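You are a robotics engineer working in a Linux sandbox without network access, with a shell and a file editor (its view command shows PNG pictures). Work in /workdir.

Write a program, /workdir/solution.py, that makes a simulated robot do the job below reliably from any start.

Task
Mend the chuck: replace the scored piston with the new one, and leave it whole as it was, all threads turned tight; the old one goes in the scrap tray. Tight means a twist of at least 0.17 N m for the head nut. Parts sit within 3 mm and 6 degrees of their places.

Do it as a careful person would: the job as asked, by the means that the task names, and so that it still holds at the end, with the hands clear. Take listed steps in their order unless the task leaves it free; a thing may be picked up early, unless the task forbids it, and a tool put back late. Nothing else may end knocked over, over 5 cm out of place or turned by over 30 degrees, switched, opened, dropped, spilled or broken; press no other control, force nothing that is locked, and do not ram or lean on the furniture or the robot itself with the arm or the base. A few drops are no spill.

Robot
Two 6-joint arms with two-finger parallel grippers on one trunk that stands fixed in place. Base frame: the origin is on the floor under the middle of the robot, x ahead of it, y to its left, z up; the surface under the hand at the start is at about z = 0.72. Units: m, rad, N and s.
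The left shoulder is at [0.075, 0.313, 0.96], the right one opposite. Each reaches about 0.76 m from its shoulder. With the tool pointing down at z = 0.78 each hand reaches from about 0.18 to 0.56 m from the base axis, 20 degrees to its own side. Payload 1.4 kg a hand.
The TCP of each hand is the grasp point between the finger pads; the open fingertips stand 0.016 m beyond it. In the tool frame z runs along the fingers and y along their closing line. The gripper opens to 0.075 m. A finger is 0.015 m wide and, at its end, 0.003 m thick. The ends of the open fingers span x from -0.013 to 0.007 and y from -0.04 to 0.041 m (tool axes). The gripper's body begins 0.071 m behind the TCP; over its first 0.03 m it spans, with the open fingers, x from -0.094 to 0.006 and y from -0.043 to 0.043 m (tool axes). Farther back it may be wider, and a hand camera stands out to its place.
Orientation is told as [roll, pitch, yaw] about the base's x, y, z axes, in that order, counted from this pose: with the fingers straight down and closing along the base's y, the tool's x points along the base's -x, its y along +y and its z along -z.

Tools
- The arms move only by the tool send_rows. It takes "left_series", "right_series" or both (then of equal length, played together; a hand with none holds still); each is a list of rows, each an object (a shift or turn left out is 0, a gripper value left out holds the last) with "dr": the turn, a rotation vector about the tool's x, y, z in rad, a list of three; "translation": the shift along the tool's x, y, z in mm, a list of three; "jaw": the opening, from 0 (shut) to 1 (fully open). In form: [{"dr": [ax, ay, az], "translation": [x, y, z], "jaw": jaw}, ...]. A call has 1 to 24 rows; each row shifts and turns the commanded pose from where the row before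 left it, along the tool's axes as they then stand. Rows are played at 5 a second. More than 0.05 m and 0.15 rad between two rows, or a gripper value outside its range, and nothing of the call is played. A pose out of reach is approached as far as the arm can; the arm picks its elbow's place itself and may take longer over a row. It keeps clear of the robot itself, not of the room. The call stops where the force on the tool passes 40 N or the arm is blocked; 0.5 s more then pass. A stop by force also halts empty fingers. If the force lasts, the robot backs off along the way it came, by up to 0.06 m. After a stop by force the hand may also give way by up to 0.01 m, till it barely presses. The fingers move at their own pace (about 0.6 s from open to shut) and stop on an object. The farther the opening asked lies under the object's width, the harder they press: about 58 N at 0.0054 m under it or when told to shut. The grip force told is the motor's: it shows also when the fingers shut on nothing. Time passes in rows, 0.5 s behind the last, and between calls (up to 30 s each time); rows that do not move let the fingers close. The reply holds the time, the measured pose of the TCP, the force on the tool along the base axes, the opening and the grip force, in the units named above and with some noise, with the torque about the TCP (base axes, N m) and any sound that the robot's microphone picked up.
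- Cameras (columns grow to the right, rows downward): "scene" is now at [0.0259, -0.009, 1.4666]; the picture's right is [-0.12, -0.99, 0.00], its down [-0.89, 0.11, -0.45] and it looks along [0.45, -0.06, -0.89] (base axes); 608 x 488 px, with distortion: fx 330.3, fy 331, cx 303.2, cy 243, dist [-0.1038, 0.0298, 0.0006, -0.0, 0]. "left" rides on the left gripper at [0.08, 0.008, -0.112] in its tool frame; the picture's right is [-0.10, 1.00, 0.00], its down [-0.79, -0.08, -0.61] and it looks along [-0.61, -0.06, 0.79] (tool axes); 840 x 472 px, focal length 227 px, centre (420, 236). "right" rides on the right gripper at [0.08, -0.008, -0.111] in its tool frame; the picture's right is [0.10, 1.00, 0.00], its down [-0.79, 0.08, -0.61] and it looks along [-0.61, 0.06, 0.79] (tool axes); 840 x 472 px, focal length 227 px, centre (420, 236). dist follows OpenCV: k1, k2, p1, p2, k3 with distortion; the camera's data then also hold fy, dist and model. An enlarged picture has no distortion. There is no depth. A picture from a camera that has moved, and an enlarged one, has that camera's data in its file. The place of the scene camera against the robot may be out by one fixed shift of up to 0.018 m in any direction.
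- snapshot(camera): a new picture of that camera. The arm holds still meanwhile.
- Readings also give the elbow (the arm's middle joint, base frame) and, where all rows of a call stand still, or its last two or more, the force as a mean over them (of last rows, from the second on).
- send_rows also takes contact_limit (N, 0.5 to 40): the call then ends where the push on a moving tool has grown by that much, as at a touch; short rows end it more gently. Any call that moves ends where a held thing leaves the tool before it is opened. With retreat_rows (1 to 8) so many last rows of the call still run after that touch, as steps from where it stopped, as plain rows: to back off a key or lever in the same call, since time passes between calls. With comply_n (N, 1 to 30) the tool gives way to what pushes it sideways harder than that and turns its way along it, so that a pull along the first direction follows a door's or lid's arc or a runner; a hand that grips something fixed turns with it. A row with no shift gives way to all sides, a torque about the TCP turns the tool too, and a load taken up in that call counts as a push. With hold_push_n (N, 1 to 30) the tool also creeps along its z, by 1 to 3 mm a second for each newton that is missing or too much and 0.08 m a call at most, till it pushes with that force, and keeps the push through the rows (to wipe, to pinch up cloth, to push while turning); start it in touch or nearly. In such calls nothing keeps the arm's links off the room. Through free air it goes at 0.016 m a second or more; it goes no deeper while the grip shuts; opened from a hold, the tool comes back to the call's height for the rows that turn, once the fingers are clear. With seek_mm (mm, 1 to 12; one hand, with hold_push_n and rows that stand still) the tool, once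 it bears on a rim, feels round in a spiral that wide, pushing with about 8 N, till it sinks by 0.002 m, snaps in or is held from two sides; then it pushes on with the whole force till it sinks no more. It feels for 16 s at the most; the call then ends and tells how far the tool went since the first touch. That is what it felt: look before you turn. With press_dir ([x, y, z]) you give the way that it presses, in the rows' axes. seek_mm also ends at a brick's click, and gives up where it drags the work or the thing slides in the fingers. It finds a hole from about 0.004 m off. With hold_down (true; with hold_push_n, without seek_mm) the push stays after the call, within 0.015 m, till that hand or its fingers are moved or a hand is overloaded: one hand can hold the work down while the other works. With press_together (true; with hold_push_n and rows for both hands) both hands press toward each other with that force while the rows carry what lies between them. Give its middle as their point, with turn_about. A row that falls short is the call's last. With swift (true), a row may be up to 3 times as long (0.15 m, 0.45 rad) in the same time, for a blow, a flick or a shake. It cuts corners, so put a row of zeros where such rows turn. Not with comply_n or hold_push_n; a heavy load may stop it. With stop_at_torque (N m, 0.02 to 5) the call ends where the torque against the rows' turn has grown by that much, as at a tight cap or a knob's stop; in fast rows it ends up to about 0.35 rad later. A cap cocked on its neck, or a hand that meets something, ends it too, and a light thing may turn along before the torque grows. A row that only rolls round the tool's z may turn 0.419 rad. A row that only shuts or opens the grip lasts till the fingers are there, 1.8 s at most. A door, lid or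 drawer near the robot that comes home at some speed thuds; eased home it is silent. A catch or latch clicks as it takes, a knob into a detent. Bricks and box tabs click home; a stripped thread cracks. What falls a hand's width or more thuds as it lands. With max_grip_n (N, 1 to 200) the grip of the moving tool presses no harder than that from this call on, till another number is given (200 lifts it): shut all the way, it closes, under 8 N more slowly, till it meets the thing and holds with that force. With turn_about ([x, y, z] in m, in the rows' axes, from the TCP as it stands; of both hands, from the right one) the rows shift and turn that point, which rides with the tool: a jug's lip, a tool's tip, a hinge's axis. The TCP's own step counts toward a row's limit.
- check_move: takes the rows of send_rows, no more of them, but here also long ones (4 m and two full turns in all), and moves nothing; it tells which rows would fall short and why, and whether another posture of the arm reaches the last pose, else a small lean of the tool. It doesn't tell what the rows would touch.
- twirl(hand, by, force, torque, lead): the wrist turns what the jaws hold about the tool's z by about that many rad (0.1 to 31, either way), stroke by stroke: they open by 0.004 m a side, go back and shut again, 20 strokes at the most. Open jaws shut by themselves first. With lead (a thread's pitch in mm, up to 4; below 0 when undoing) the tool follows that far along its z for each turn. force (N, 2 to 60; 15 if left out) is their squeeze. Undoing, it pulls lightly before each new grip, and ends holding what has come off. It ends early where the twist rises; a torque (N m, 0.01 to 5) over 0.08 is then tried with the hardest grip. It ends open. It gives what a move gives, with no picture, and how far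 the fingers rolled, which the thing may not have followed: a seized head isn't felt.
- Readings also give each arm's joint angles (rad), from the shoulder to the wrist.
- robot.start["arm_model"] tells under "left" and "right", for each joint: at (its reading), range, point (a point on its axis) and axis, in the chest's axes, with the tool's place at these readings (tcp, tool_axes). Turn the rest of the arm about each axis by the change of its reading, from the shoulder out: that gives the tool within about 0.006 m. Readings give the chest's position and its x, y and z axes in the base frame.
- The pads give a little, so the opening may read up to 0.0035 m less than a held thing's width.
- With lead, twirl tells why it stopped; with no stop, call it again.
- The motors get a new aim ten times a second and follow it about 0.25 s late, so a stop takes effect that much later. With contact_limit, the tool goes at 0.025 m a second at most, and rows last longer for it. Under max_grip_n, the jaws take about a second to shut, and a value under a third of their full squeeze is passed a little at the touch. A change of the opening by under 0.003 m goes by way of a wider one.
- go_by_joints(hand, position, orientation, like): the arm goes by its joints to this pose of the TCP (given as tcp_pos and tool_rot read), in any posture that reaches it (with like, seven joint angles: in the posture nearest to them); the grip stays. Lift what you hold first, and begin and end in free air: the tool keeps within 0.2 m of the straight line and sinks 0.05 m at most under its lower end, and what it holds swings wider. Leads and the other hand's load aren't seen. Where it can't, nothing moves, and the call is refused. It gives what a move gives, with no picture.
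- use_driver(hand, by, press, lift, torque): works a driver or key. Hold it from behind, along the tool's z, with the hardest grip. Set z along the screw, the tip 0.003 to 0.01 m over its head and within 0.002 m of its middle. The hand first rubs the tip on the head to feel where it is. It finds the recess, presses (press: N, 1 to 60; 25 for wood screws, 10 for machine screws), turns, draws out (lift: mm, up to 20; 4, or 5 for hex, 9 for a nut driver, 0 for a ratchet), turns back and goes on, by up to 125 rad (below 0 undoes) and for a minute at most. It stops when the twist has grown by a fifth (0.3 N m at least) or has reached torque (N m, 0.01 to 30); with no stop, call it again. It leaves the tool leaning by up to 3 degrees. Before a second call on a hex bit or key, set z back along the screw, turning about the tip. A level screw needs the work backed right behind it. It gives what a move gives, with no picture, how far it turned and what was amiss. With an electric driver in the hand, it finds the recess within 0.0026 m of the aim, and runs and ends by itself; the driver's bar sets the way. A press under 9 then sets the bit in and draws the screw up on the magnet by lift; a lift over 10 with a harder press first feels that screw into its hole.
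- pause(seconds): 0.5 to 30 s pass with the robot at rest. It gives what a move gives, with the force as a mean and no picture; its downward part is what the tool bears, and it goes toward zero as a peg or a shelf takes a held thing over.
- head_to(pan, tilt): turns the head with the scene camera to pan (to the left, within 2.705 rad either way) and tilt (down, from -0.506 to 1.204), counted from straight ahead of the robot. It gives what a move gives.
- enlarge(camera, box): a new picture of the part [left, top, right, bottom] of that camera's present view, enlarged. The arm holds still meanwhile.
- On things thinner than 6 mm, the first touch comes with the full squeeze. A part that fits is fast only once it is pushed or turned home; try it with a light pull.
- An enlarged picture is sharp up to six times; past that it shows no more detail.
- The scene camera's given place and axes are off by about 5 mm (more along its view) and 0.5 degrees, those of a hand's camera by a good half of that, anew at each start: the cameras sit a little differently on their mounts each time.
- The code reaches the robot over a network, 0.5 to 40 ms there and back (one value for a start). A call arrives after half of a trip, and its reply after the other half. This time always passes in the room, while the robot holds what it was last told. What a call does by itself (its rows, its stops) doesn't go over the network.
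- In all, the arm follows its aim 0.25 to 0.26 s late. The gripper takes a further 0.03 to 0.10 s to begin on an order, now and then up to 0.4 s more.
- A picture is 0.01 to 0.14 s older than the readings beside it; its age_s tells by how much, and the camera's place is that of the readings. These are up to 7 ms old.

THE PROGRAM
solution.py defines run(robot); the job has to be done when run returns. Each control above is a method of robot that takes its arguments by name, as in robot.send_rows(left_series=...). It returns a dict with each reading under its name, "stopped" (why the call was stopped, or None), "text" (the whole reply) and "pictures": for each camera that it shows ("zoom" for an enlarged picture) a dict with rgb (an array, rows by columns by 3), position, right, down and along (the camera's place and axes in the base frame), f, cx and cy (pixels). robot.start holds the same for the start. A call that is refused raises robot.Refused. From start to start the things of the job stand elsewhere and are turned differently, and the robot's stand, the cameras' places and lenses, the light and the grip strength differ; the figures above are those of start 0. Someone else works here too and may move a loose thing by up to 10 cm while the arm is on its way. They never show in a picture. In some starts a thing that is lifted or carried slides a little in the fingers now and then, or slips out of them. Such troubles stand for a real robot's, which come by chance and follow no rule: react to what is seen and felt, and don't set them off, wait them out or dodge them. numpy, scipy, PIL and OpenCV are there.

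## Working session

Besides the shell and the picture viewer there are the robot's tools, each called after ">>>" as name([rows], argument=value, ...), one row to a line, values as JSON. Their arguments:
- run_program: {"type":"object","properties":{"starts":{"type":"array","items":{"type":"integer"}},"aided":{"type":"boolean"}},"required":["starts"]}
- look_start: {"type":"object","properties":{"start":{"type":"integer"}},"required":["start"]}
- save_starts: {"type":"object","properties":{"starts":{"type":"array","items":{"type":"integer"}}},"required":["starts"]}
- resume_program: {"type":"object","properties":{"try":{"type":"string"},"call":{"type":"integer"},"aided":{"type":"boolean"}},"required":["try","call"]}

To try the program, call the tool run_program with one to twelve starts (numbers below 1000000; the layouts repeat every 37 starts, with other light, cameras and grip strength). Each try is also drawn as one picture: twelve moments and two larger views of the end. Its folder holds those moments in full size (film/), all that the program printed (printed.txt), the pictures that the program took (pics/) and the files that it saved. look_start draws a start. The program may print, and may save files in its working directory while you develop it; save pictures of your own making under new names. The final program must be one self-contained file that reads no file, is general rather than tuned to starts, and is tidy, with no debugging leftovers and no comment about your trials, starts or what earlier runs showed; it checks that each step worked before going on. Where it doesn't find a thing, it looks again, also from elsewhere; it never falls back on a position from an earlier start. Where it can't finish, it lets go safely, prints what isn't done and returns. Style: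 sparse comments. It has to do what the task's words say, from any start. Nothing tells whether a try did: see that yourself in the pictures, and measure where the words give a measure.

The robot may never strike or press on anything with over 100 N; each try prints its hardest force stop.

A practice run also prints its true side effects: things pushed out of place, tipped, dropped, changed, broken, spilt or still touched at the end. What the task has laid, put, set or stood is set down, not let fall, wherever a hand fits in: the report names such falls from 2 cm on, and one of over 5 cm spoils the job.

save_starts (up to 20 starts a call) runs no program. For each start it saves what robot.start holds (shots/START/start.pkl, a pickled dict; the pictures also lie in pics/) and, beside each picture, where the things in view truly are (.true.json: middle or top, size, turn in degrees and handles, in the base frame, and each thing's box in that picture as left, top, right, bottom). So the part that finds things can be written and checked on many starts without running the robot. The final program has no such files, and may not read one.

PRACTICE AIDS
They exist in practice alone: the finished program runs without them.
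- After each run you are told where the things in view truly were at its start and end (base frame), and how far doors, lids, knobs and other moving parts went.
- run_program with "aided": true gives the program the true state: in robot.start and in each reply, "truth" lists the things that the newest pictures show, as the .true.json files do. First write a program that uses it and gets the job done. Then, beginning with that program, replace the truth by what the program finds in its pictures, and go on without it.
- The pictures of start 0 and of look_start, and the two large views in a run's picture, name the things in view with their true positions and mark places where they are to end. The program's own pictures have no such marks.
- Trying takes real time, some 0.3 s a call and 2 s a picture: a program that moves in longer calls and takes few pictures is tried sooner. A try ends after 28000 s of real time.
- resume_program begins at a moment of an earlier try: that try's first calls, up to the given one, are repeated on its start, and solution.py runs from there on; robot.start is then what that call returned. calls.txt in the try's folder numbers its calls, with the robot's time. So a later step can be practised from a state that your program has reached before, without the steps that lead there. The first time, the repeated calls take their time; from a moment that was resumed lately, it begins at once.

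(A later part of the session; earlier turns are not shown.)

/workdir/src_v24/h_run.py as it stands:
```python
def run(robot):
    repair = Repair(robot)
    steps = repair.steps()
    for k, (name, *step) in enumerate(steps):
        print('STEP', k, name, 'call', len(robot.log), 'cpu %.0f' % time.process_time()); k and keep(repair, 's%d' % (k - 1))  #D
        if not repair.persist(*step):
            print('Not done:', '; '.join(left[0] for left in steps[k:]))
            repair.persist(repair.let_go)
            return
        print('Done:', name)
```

```bash
cd /workdir && wc -l src/*.py && cat mk.sh && cat src/f_bench.py
```

```text
   107 src/a_geom.py
    78 src/b2_parts.py
   287 src/b_vision.py
    54 src/c_kin.py
   271 src/d_arm.py
   129 src/e_scene.py
   402 src/f_bench.py
   694 src/g_job.py
    10 src/h_run.py
  2032 total
#!/bin/bash
S="src/a_geom.py src/b_vision.py src/b2_parts.py src/c_kin.py src/d_arm.py src/e_scene.py src/f_bench.py src/g_job.py src/h_run.py"
if [ "$1" = final ]; then for f in $S; do grep -v '#D$' $f; [ $f = src/h_run.py ] || { echo; echo; }; done > solution.py
else for f in $S exp/log.py "$@"; do cat $f; echo; echo; done > solution.py; fi
python3 -m py_compile solution.py
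# ---------------------------------------------------------------- what stands on the bench

def hand_shape():
    """Points on the shut fingers, the gripper's body and the camera in the tool's axes, and how each moves with the opening."""
    heights, ends, thickness = np.transpose([(-50, -93, 25), (-46, -93, 23), (-41, -68, 20), (-31, -48, 16), (-16, -32, 9), (2, -18, 5), (16, -4, 2.5)])
    finger = [(x, y, z) for z in np.linspace(16, -47, 10) for y in (0, np.interp(z, heights, thickness))
              for x in np.linspace(np.interp(z, heights, ends), 6, 2 - int(np.interp(z, heights, ends) / 10))]
    body = [(x, y, -71) for x in np.linspace(-94, 6, 9) for y in (6, 19, 32, 45)]
    body += [(x, y, z) for x, z in ((60, -92), (80, -98), (100, -105), (108, -130)) for y in (6, 18, 30)]
    body += [(x, 40, z) for x in (-85, -44, -3) for z in (-100, -135, -170, -215)]
    half, moves = np.vstack([finger, body]), np.repeat([(0, 0.5, 0), (0, 0, 0)], [len(finger), len(body)], 0)
    return np.vstack([half, half * (1, -1, 1)]), np.vstack([moves, -moves])


HAND, SPREAD = hand_shape()
BERTH = np.clip(0.15 * (TIP - HAND[:, 2]) - 1, -1, 7)


def scrapes(tool, width, things=()):
    """How far a hand would come too near to the table or to the very shape of one of these things."""
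    points = apply(tool, HAND + SPREAD * width)
    depths = [thing.bite(points) for thing in things if thing.depth_of(points).max() > -7]
    return max(0.0, (np.max([TABLE - points[:, 2], *depths], 0) + BERTH).max())


def cheapest(options):
    return min(options, key=lambda option: option[0])


class Thing:
    def __init__(self, name, solids, unseen=()):
        self.name, self.solids, self.bulk, self.round = name, solids, [*solids, *unseen], is_round(solids)
        self.hull = np.vstack([solid.hull() for solid in solids])
        self.low, self.high = self.hull.min(0) * (1, 1, 0), self.hull.max(0)
        self.middle, self.size = (self.low + self.high) / 2, np.mean(np.sort(self.high - self.low)[1:])
        self.T, self.yaw, self.last = None, 0.0, np.zeros(3)
        self.seated = self.astray = False

    def forget(self):
        self.last, self.T, self.seated, self.astray = apply(self.T, self.middle), None, False, True

    def lost(self, how):
        self.forget()
        return Trouble(f'the {self.name} {how}')

    def corners(self, margin=0.0):
        return np.array(np.meshgrid(*zip(self.low - margin, self.high + margin))).reshape(3, -1).T

    def depth_of(self, points):
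        """How deep each point lies in the thing's box; below zero outside."""
        p = apply(inv(self.T), points)
        return np.minimum(p - self.low, self.high - p).min(-1)

    def bite(self, points):
        """The same for its very shape."""
        p = apply(inv(self.T), points)
        return np.max([solid.depth_of(p) for solid in self.bulk], 0)

    def covers(self, point, margin=0.0):
        return np.all(abs(apply(inv(self.T), np.r_[point[:2], TABLE])[:2]) < self.high[:2] + margin)

    def stands_at(self, T):
        """Of the two ways round in which an oblong thing may stand, take the one nearer to how it last stood."""
        self.yaw += wrap(yaw_of(T) - self.yaw, np.pi)
        self.T = upright(T[:3, 3], self.yaw)


class Part(Thing):
    """A part of the chuck. It starts to engage at entry above its seat. The fingertips go down to grip, the pads bear at waist."""
    # Roll and pitch, in degrees, at which a part may be let go on its way back to standing, and how much is left to do then.
    ROUND_LAYS = [(0, 0, 0), (0, 10, 1), (0, 20, 3), (0, 90, 12), (0, 98, 13), (0, 106, 15), (0, 180, 24), (0, 150, 26)]
    FLAT_LAYS = [(0, 0, 0), (0, 15, 2), (20, 0, 3), (42, 0, 5), (90, 0, 12), (110, 0, 15), (0, 90, 16), (0, 98, 18), (180, 0, 30)]
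    LEANS = (0, 12, -12, 25, -24, 37, -30, 47, -35, 53)

    def __init__(self, name, solids, seat, entry, width, grip, waist, leans, tips=(), weight=0.4):
        super().__init__(name, solids)
        self.seat, self.entry, self.grip, self.waist, self.weight = np.array(seat, float), entry, grip, waist, weight
        self.width = self.span = width
        self.leans, self.tips, self.seated, self.in_hand = np.radians(leans), tips, True, None
        self.fitted = [solid.moved(self.seat) for solid in solids]
        self.lays = [(cost, self.lying(sign * roll, sign * pitch))
                     for roll, pitch, cost in (self.ROUND_LAYS if self.round else self.FLAT_LAYS) for sign in (1, -1)]

    def fills(self, arm):
        return abs(arm.width + 1.3 - self.span) < 3

    def lying(self, roll, pitch, yaw=0):
        """Its pose on a floor at the origin, turned by these degrees."""
        axes = Rotation.from_euler('xyz', (roll, pitch, yaw), degrees=True).as_matrix()
        return pose((*-(axes @ self.middle)[:2], -(self.hull @ axes[2]).min()), axes)

    def rests(self, propped=False):
        """The ways in which it may lie after a fall: by itself, or propped on something."""
        if self.round:
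            tipped = [self.lying(0, pitch, yaw) for pitch in ((25, 70, 115, 150) if propped else self.tips) for yaw in range(0, 360, 20)]
            return [self.lying(0, 0), self.lying(0, 180), *tipped]
        tilts = [(0, 0), (90, 0), (-90, 0), (180, 0), (0, 90), (0, -90)] if self.waist > 5 else [(0, 0)]
        if propped:
            tilts = [sign * np.array(tilt) for tilt in ((20, 0), (42, 0), (66, 0), (0, 12), (0, 28), (0, 45), (0, 62)) for sign in (1, -1)]
        return [self.lying(*tilt, yaw) for tilt in tilts for yaw in range(0, 180, 10)]

    def best_lay(self, in_hand, span):
        """The pose nearest to standing in which this grip can set it down, and its cost."""
        for cost, lay in self.lays:
            tool = raised(lay, TABLE) @ inv(in_hand)
            if tool[2, 2] < -0.55 and scrapes(tool, span + 8) < 1:
                return cost, lay
        return np.inf, None

    def holds(self, T):
        """Ways to take hold of it as it lies, the best first: a cost, its pose in the tool's axes and its width there."""
        if self.round:
            level = np.arctan2(T[2, 1], T[2, 0])
            barrels = [solid for solid in self.solids if solid.z[0] < self.waist < solid.z[1] or np.ptp(solid.z) > 12]
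            pinches = [((0, 0, np.mean(solid.z)), (-np.sin(a), np.cos(a), 0), 2 * solid.radius)
                       for solid in barrels for a in level + np.radians(range(0, 180, 20))]
        else:
            x, y = self.high[:2] - 4
            edges = [(0, y), (0, -y), (x, 0), (-x, 0), *np.multiply(SIGNS, (42, y))]
            pinches = [((along, 0, self.waist), (0, 1, 0), self.width) for along in (0, 20, -20, 42, -42)]
            pinches += [((*at, self.waist), (0, 0, 1), 2 * self.waist) for at in edges]
        holds = []
        for (at, across, span), sign, lean, depth in product(pinches, (1, -1), self.LEANS, (7, 4, 2.3)):
            closing = sign * T[:3, :3] @ across
            if abs(closing[2]) < 0.7:
                tool = pose(apply(T, at), level_about(closing)) @ hand(-UP * depth, 0, lean * DEG)
                points = apply(inv(T) @ tool, HAND + SPREAD * (span + 2))
                if all(solid.depth_of(points).max() < 0 for solid in self.solids):
                    cost = abs(lean) / 25 + 5 / depth + norm(at - UP * self.waist) / 25 + 5 * abs(closing[2])
                    holds.append((cost + self.best_lay(inv(tool) @ T, span)[0], inv(tool) @ T, span))
        holds.sort(key=lambda hold: hold[0])
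        return [(cost - holds[0][0], in_hand, span) for cost, in_hand, span in holds]


class Bench:
    """Keeps track of where things are, from the cameras."""

    def __init__(self, robot):
        self.robot = robot
        self.arms = [Arm(robot, side) for side in ('left', 'right')]
        self.chuck = Thing('chuck', BODY, FITTINGS)
        self.scrap, self.stock = Thing('scrap tray', tray('red', 130, 110, 25)), Thing('blue tray', tray('blue', 120, 100, 11))
        self.nuts = [Part('head nut', NUT, (x, y, 97), 8, 24.5, 6, 13, (0, 12, 22, 32, 40), (54, 90)) for x, y in STUDS]
        self.head = Part('jaw head', HEAD, (0, 0, 71), 34, 45, 6, 13, (0, 12, -12, 24, -24, 36), weight=2.0)
        self.bush = Part('guide bush', BUSH, (0, 0, 66.5), 23.5, 26, 6.5, 10, (8, 18, 28, 38), (42, 90))
        self.gasket = Part('gasket', GASKET, (0, 0, 66), 39, 48, 0, 2.5, (0, 12, -12, 24, -24, 36))
        self.old = Part('scored piston', piston('rust', 'black'), (0, 0, 46), 20, 10, 24, 31, (15, 0, 28, 40, 48), (90, 104))
        self.new = Part('new piston', piston('mirror', 'ring'), (0, 0, 46), 20, 10, 24, 31, (15, 0, 28, 40, 48), (90, 104))
        self.new.seated = False
        self.parts = [*self.nuts, self.head, self.bush, self.gasket, self.old, self.new]
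        self.gaze, self.lift = tuple(robot.start['head pan, tilt']), 0.0
        self.arm = self.survey = self.at_first = self.bare = None
        self.blocked, self.kept = np.full(GRID.shape[:2], -np.inf), {}

    def things(self, *but):
        for arm in self.arms:
            if arm.part:
                arm.carry_along()
        return [t for t in (self.chuck, self.scrap, self.stock, *self.parts) if t.T is not None and t not in but]

    def bodies(self, *but):
        return [(thing.solids, thing.T) for thing in self.things(*but)]

    def all_but_trays(self):
        return self.things(self.scrap, self.stock)

    def stack(self):
        return [self.chuck] + [part for part in self.parts if part.seated]

    def stack_solids(self):
        return BODY + [solid for part in self.stack()[1:] for solid in part.fitted]

    def seat_of(self, part):
        return self.chuck.T @ pose(part.seat)

    def floor_at(self, point):
        trays = [t for t in (self.scrap, self.stock) if t.T is not None]
        return np.r_[point[:2], TABLE + 4 * any(t.covers(point) for t in trays)]

    # The scene camera

    def scene_shot(self, points=None):
        lens = self.robot.start['pictures']['scene']
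        size = np.array(lens['rgb'].shape[1::-1])
        low, high = np.zeros(2), size
        if points is not None:
            p = apply(inv(self.survey.shot.T), points)
            flat = p[:, :2] / np.maximum(p[:, 2:], 50)
            k1, k2 = lens.get('dist', (0, 0))[:2]
            r2 = np.minimum((flat ** 2).sum(1, keepdims=True), 2)
            pixels = flat * (1 + k1 * r2 + k2 * r2 ** 2) * lens['f'] + (lens['cx'], lens['cy'])
            low = np.clip(pixels.min(0), 0, size - 40)
            high = np.clip(pixels.max(0), low + 40, size)
        shot = Shot(self.robot.enlarge(camera='scene', box=[int(v) for v in (*low, *high)])['pictures']['zoom'])
        shot.T = raised(shot.T, self.lift)
        return shot

    def scene_view(self, place, radius):
        return self.scene_shot([place + (radius * a, radius * b, 20) for a, b in SIGNS])

    def survey_at(self, gaze):
        if gaze != self.gaze:
            self.robot.head_to(pan=gaze[0], tilt=gaze[1])
            self.gaze = gaze
        self.survey = Survey(self.scene_shot(), gaze)
        return self.survey

    def surveys(self):
        """Wide views of the table, the head turning to another side for each."""
        pan, tilt = self.robot.start['head pan, tilt']
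        return map(self.survey_at, ((pan, tilt), (pan - 0.45, 1.0), (pan + 0.45, 1.0)))

    def find_chuck(self):
        for survey in self.surveys():
            for place in survey.places('black'):
                fit = hunt(self.scene_view(place, 150), self.stack_solids(), [place], turns(30, 2 * np.pi), 75,
                           prior=stiffness(30, (0.3, 0.3, 20)), grain=3)
                print('chuck?', place, fit and (fit.score, fit.T[:3, 3], yaw_of(fit.T) / DEG))  #D
                if fit and fit.score > 0.55:
                    self.lift += TABLE - fit.T[2, 3]
                    self.chuck.T = upright((*fit.T[:2, 3], TABLE), yaw_of(fit.T))
                    for part in self.stack()[1:]:
                        part.T = self.seat_of(part)
                    return
        raise Trouble('the chuck is not in sight')

    def find_tray(self, thing, surveys):
        for survey in surveys:
            for place in survey.places(thing.solids[0].stuff)[:2]:
                fit = hunt(self.scene_view(place, 130), thing.solids, [place], turns(18), 55, self.bodies(thing), grain=2.5)
                print(thing.name, place, fit and (fit.score, fit.T[:3, 3], yaw_of(fit.T) / DEG))  #D
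                if fit and fit.score > 0.33:
                    thing.T = upright((*fit.T[:2, 3], TABLE), yaw_of(fit.T))
                    return True
        return False

    def shadow(self, things, margin):
        """The cells of the table that these things hide from the scene camera."""
        chart = np.zeros(GRID.shape[:2], np.uint8)
        for thing in things:
            ground = self.survey.shot.on_level(self.survey.shot.project(apply(thing.T, thing.corners(margin))), TABLE)
            cv2.fillConvexPoly(chart, cv2.convexHull(((ground[:, 1::-1] - CORNER[::-1]) / CELL).astype(np.int32)), 1)
        return chart > 0

    def map_table(self):
        """Chart where there is table under the known things, and where unknown things may stand in the hands' way."""
        self.bare = self.survey.bare | (self.shadow(self.things(), 25) & self.survey.top)
        self.bare = cv2.morphologyEx(self.bare.astype(np.uint8), cv2.MORPH_CLOSE, np.ones((4, 4), np.uint8)) > 0
        shoulders = [(arm.chain.points[0][:2] - CORNER) / CELL for arm in self.arms]
        between_us = np.zeros(self.bare.shape, np.uint8)
        cv2.fillConvexPoly(between_us, cv2.convexHull(np.vstack([np.argwhere(self.bare), shoulders])[:, ::-1].astype(np.int32)), 1)
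        free = self.bare | ((between_us > 0) & ((inset(self.survey.top) < 12) | (GRID[..., 0] < 240)))
        free = cv2.morphologyEx(free.astype(np.uint8), cv2.MORPH_CLOSE, np.ones((5, 5), np.uint8)) > 0
        self.blocked, self.at_first = inset(~free) - inset(free), self.survey

    def find_standing(self, part):
        """Look all over the table for a part that stands by itself."""
        best = NO_MATCH
        for survey in self.surveys():
            odd = ~survey.bare & (inset(survey.top) > 8) & ~self.shadow(self.all_but_trays(), -8) & (inset(~survey.bare) < 90)
            odd &= (share(survey.bare, 100) > 0.4) | self.shadow(self.things(), 40)
            odd &= np.min([norm(GRID - arm.chain.points[0][:2]) for arm in self.arms], 0) < 680
            places = sorted((self.floor_at(at) for at in GRID[::8, ::8][share(odd, 36)[::8, ::8] > 0.04]), key=norm)
            while places and best.merit < 0.62:
                middle = np.mean([p for p in places if norm(p - places[0]) < 160], 0)
                near = [abs(p - middle).max() < 100 or p is places[0] for p in places]
                best = better(best, self.match(self.scene_view(middle, 130), part, [p for p, n in zip(places, near) if n], turns(1), 26))
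                places = [p for p, n in zip(places, near) if not n]
            if best.merit > 0.5:
                break
        if best.merit < 0.47:
            raise Trouble(f'the {part.name} is not in sight')
        part.T = upright(self.floor_at(best.T[:3, 3]))

    def whereabouts(self, part):
        """Groups of places for a lost part: first where the scene camera shows something new, then where it cannot see."""
        news = self.survey_at(self.at_first.gaze).news(self.at_first)
        hidden, hands = self.shadow(self.all_but_trays(), 13), self.at_first.cells('black', 10) & ~self.bare
        table = (inset(~self.bare) < 15) & (inset(~hands) > 14)
        for at in peaks(share(share(news & table & ~hidden, part.size), part.size / 2) - 0.04, 1.4 * part.size, 4):
            yield [self.floor_at(at)]
        behind = [self.floor_at(at) for at in GRID[::7, ::7][(hidden & table)[::7, ::7]] if not self.chuck.covers(at, -10)]
        on_top = apply(self.chuck.T, [(x, 0, 97 if self.head.seated else 68) for x in (-42, -14, 14, 42)])
        unseen = sorted([self.floor_at(part.last), *behind, *on_top], key=lambda place: norm(place - part.last))
        while unseen:
            near = [place for place in unseen if norm(place - unseen[0]) < 70]
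            unseen = [place for place in unseen if norm(place - unseen[0]) >= 70]
            yield near if part.round else [np.mean(near, 0)]

    def match(self, shot, part, places, rests, reach, prior=ON_TABLE):
        fit = hunt(shot, part.solids, places, rests, reach, self.bodies(part), prior, grain=max(1.5, reach / 17))
        print('  match', len(self.robot.log), part.name, len(places), len(rests), fit and '%.2f %d %s tilt %.0f %s' % (fit.merit, fit.count, apply(fit.T, part.middle), tilt_of(fit.T) / DEG, self.taken(part, fit.T)), 'cpu %.0f' % time.process_time())  #D
        return fit if fit and not self.taken(part, fit.T) else NO_MATCH

    # The hands' cameras

    def fix(self, arm):
        """Learn the hand's true pose from how its camera sees the chuck."""
        T, C = arm.T, self.chuck.T
        carry = lever(C[:3, 3] - T[:3, 3])
        doubt = carry @ arm.doubt() @ carry.T
        search = np.clip(2 * np.sqrt(np.trace(doubt[:3, :3])), 8, 70)
        shot = arm.look(apply(C, self.chuck.corners(search / 2) + UP * 5))
        if shot is None:
            return False
        solids, others, prior = self.stack_solids(), self.bodies(*self.stack()), np.linalg.inv(4 * doubt)
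        fit = Fit([shot], solids, C, prior, others)
        if fit.score < 0.6:
            wide = Fit([shot], solids, C, prior, others, search=search, slack=4)
            fit = max(fit, Fit([shot], solids, wide.T, prior, others), key=lambda f: f.score)
        true, back = C @ inv(fit.T) @ arm.T, np.linalg.inv(carry)
        print('  fix', len(self.robot.log), '%.2f %d' % (fit.score, fit.count), gap(true, arm.T) / U)  #D
        if fit.score < 0.55 or fit.count < 120:
            return False
        arm.learn(true, back @ np.linalg.inv(fit.info / 4 + stiffness(50, 20)) @ back.T)
        return True

    def see(self, arm, thing, reach):
        """Find a thing that stands within reach of where it was last seen."""
        shot = arm.look(apply(thing.T, thing.corners(6) + reach * np.sign(thing.corners()) * (1, 1, 0)))
        if shot is None:
            return False
        steps = np.arange(-(reach // 32), reach // 32 + 1) * 32
        places = [self.floor_at(thing.T[:2, 3] + (x, y)) - UP * 4 * (thing is self.scrap) for x in steps for y in steps]
        rests = [upright((0, 0, 0), yaw_of(thing.T)) @ T for T in turns(1 if thing.round or reach < 32 else 18)]
        prior, others = stiffness((30, 30, 0.03 if thing in self.nuts else 4), (0.1, 0.1, 20)), self.bodies(thing)
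        for height in (0,) if thing in self.nuts else (0, 9, -9):
            fit = hunt(shot, thing.solids, [place + UP * height for place in places], rests, min(reach, 24), others, prior)
            print('  see', len(self.robot.log), thing.name, reach, height, fit and ('%.2f %d' % (fit.score, fit.count), fit.T[:3, 3], gap(fit.T, thing.T) / U))  #D
            if fit and fit.merit > (0.34 if thing is self.scrap else 0.44) and not self.taken(thing, fit.T):
                thing.stands_at(fit.T)
                return True
        return False

    def taken(self, thing, T):
        """Whether something else is known to be where a small part seems to be."""
        middle = apply(T, [thing.middle])
        return thing.round and any(other.bite(middle)[0] > -4 for other in self.things(thing))

    def loosened(self, shots, part, T, tilt):
        """A match that is free to rise from this pose, and to tilt by about these degrees."""
        for slack in (3, 3, 1.5):
            T = Fit(shots, part.solids, T, stiffness(8, (tilt, tilt, 8)), self.bodies(part), slack=slack).T
        return T

    def weigh(self, shots, part, T, doubt=0.0):
        """How well a pose suits the table's height and all these shots, each of which may be a little out."""
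        fits = [Fit([shot], part.solids, T, stiffness(1, 0.1), self.bodies(part), slack=2) for shot in shots]
        merit = sum(fit.score * fit.count for fit in fits) / (sum(fit.count for fit in fits) + 10 * len(shots))
        height = apply(T, part.hull)[:, 2].min() - self.floor_at(T[:3, 3])[2]
        doubt += np.interp(height, (-8, -1.5, 1.5, 4), (0.25, 0, 0, 0.03))
        print('  weigh %.2f %s tilt %.0f' % (merit - doubt, apply(T, part.middle), tilt_of(T) / DEG), ['%.2f %d' % (fit.score, fit.count) for fit in fits])  #D
        return NO_MATCH if self.taken(part, T) else SimpleNamespace(T=T, merit=merit - doubt)

    def verdict(self, shots, part, poses):
        """The one of these poses that suits all shots best; tilted only where that is clearly better."""
        return better(NO_MATCH, *[self.weigh(shots, part, self.loosened(shots, part, T, tilt), doubt)
                                  for T in poses if T is not None for tilt, doubt in ((0.01, 0.0), (8, 0.05))])

    def make_out(self, shots, part, places):
        """How a part lies near one of these places: on the floor there or, failing that, on or against something."""
        best, near, reach = NO_MATCH, places, 0.45 * part.size + 10
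        for turn in turns(3, 20 * DEG):
            lying = [pose(place) @ turn @ rest for place in near for rest in part.rests()]
            best = better(best, self.verdict(shots, part, agreed(shots, part.solids, lying, reach, self.bodies(part))))
            near = [self.floor_at(apply(best.T, part.middle))] if best.merit > 0.22 else []
        for rests, prior in ((part.rests(), ON_TABLE), (part.rests(propped=True), stiffness(15, 8))):
            if best.merit < 0.55:
                best = better(best, self.verdict(shots, part, [self.match(shot, part, places, rests, reach, prior).T for shot in shots]))
        return best

    def see_on_chuck(self, arm, part):
        """Whether the camera shows a part on its seat or on its way there."""
        seat = self.seat_of(part)
        shot = arm.look(apply(seat, np.vstack([part.corners(8), part.corners() + UP * part.entry])))
        prior = stiffness((0.05, 0.05, 3), 0.1) if part.round else stiffness(2, 1)
        for height in np.arange(0, part.entry, 3) if shot else ():
            fit = Fit([shot], part.solids, raised(seat, height), prior, self.bodies(part))
            print('  sits', len(self.robot.log), part.name, '%.2f %d' % (fit.score, fit.count), gap(fit.T, seat) / U)  #D
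            if fit.score > (0.35 if part is self.bush else 0.45):
                part.T, part.seated = raised(seat, fit.T[2, 3] - seat[2, 3]), True
                return True
        return False

    def is_home(self, part):
        return part.seated and part.T[2, 3] < self.seat_of(part)[2, 3] + 2.2

    def see_held(self, arm):
        """Measure how the part sits between the fingers; tells how far it has slid."""
        part = arm.part
        shot = arm.look(apply(arm.T @ part.in_hand, part.corners(14)))
        others = self.bodies(part)
        axes = np.kron(np.eye(2), arm.T[:3, :3])
        firm = stiffness((2, 2, 0.03 if part in self.nuts else 0.5), 0.1 if part.round else 1)
        fit = Fit([shot], part.solids, part.T, axes @ firm @ axes.T, others)
        loose = Fit([shot], part.solids, part.T, axes @ stiffness((2, 0.3, 6), (0.3, 4, 0.3)) @ axes.T, others, search=10, slack=3)
        loose = Fit([shot], part.solids, loose.T, axes @ stiffness((2, 0.3, 2), (0.3, 2, 0.3)) @ axes.T, others)
        print('  held', len(self.robot.log), part.name, *['%.2f %d %s' % (f.score, f.count, (axes.T @ gap(f.T, part.T) / U).round(1)) for f in (fit, loose)])  #D
        if loose.score > fit.score + 0.08:
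            fit = loose
        if fit.score > 0.42:
            part.in_hand = inv(arm.T) @ fit.T
```

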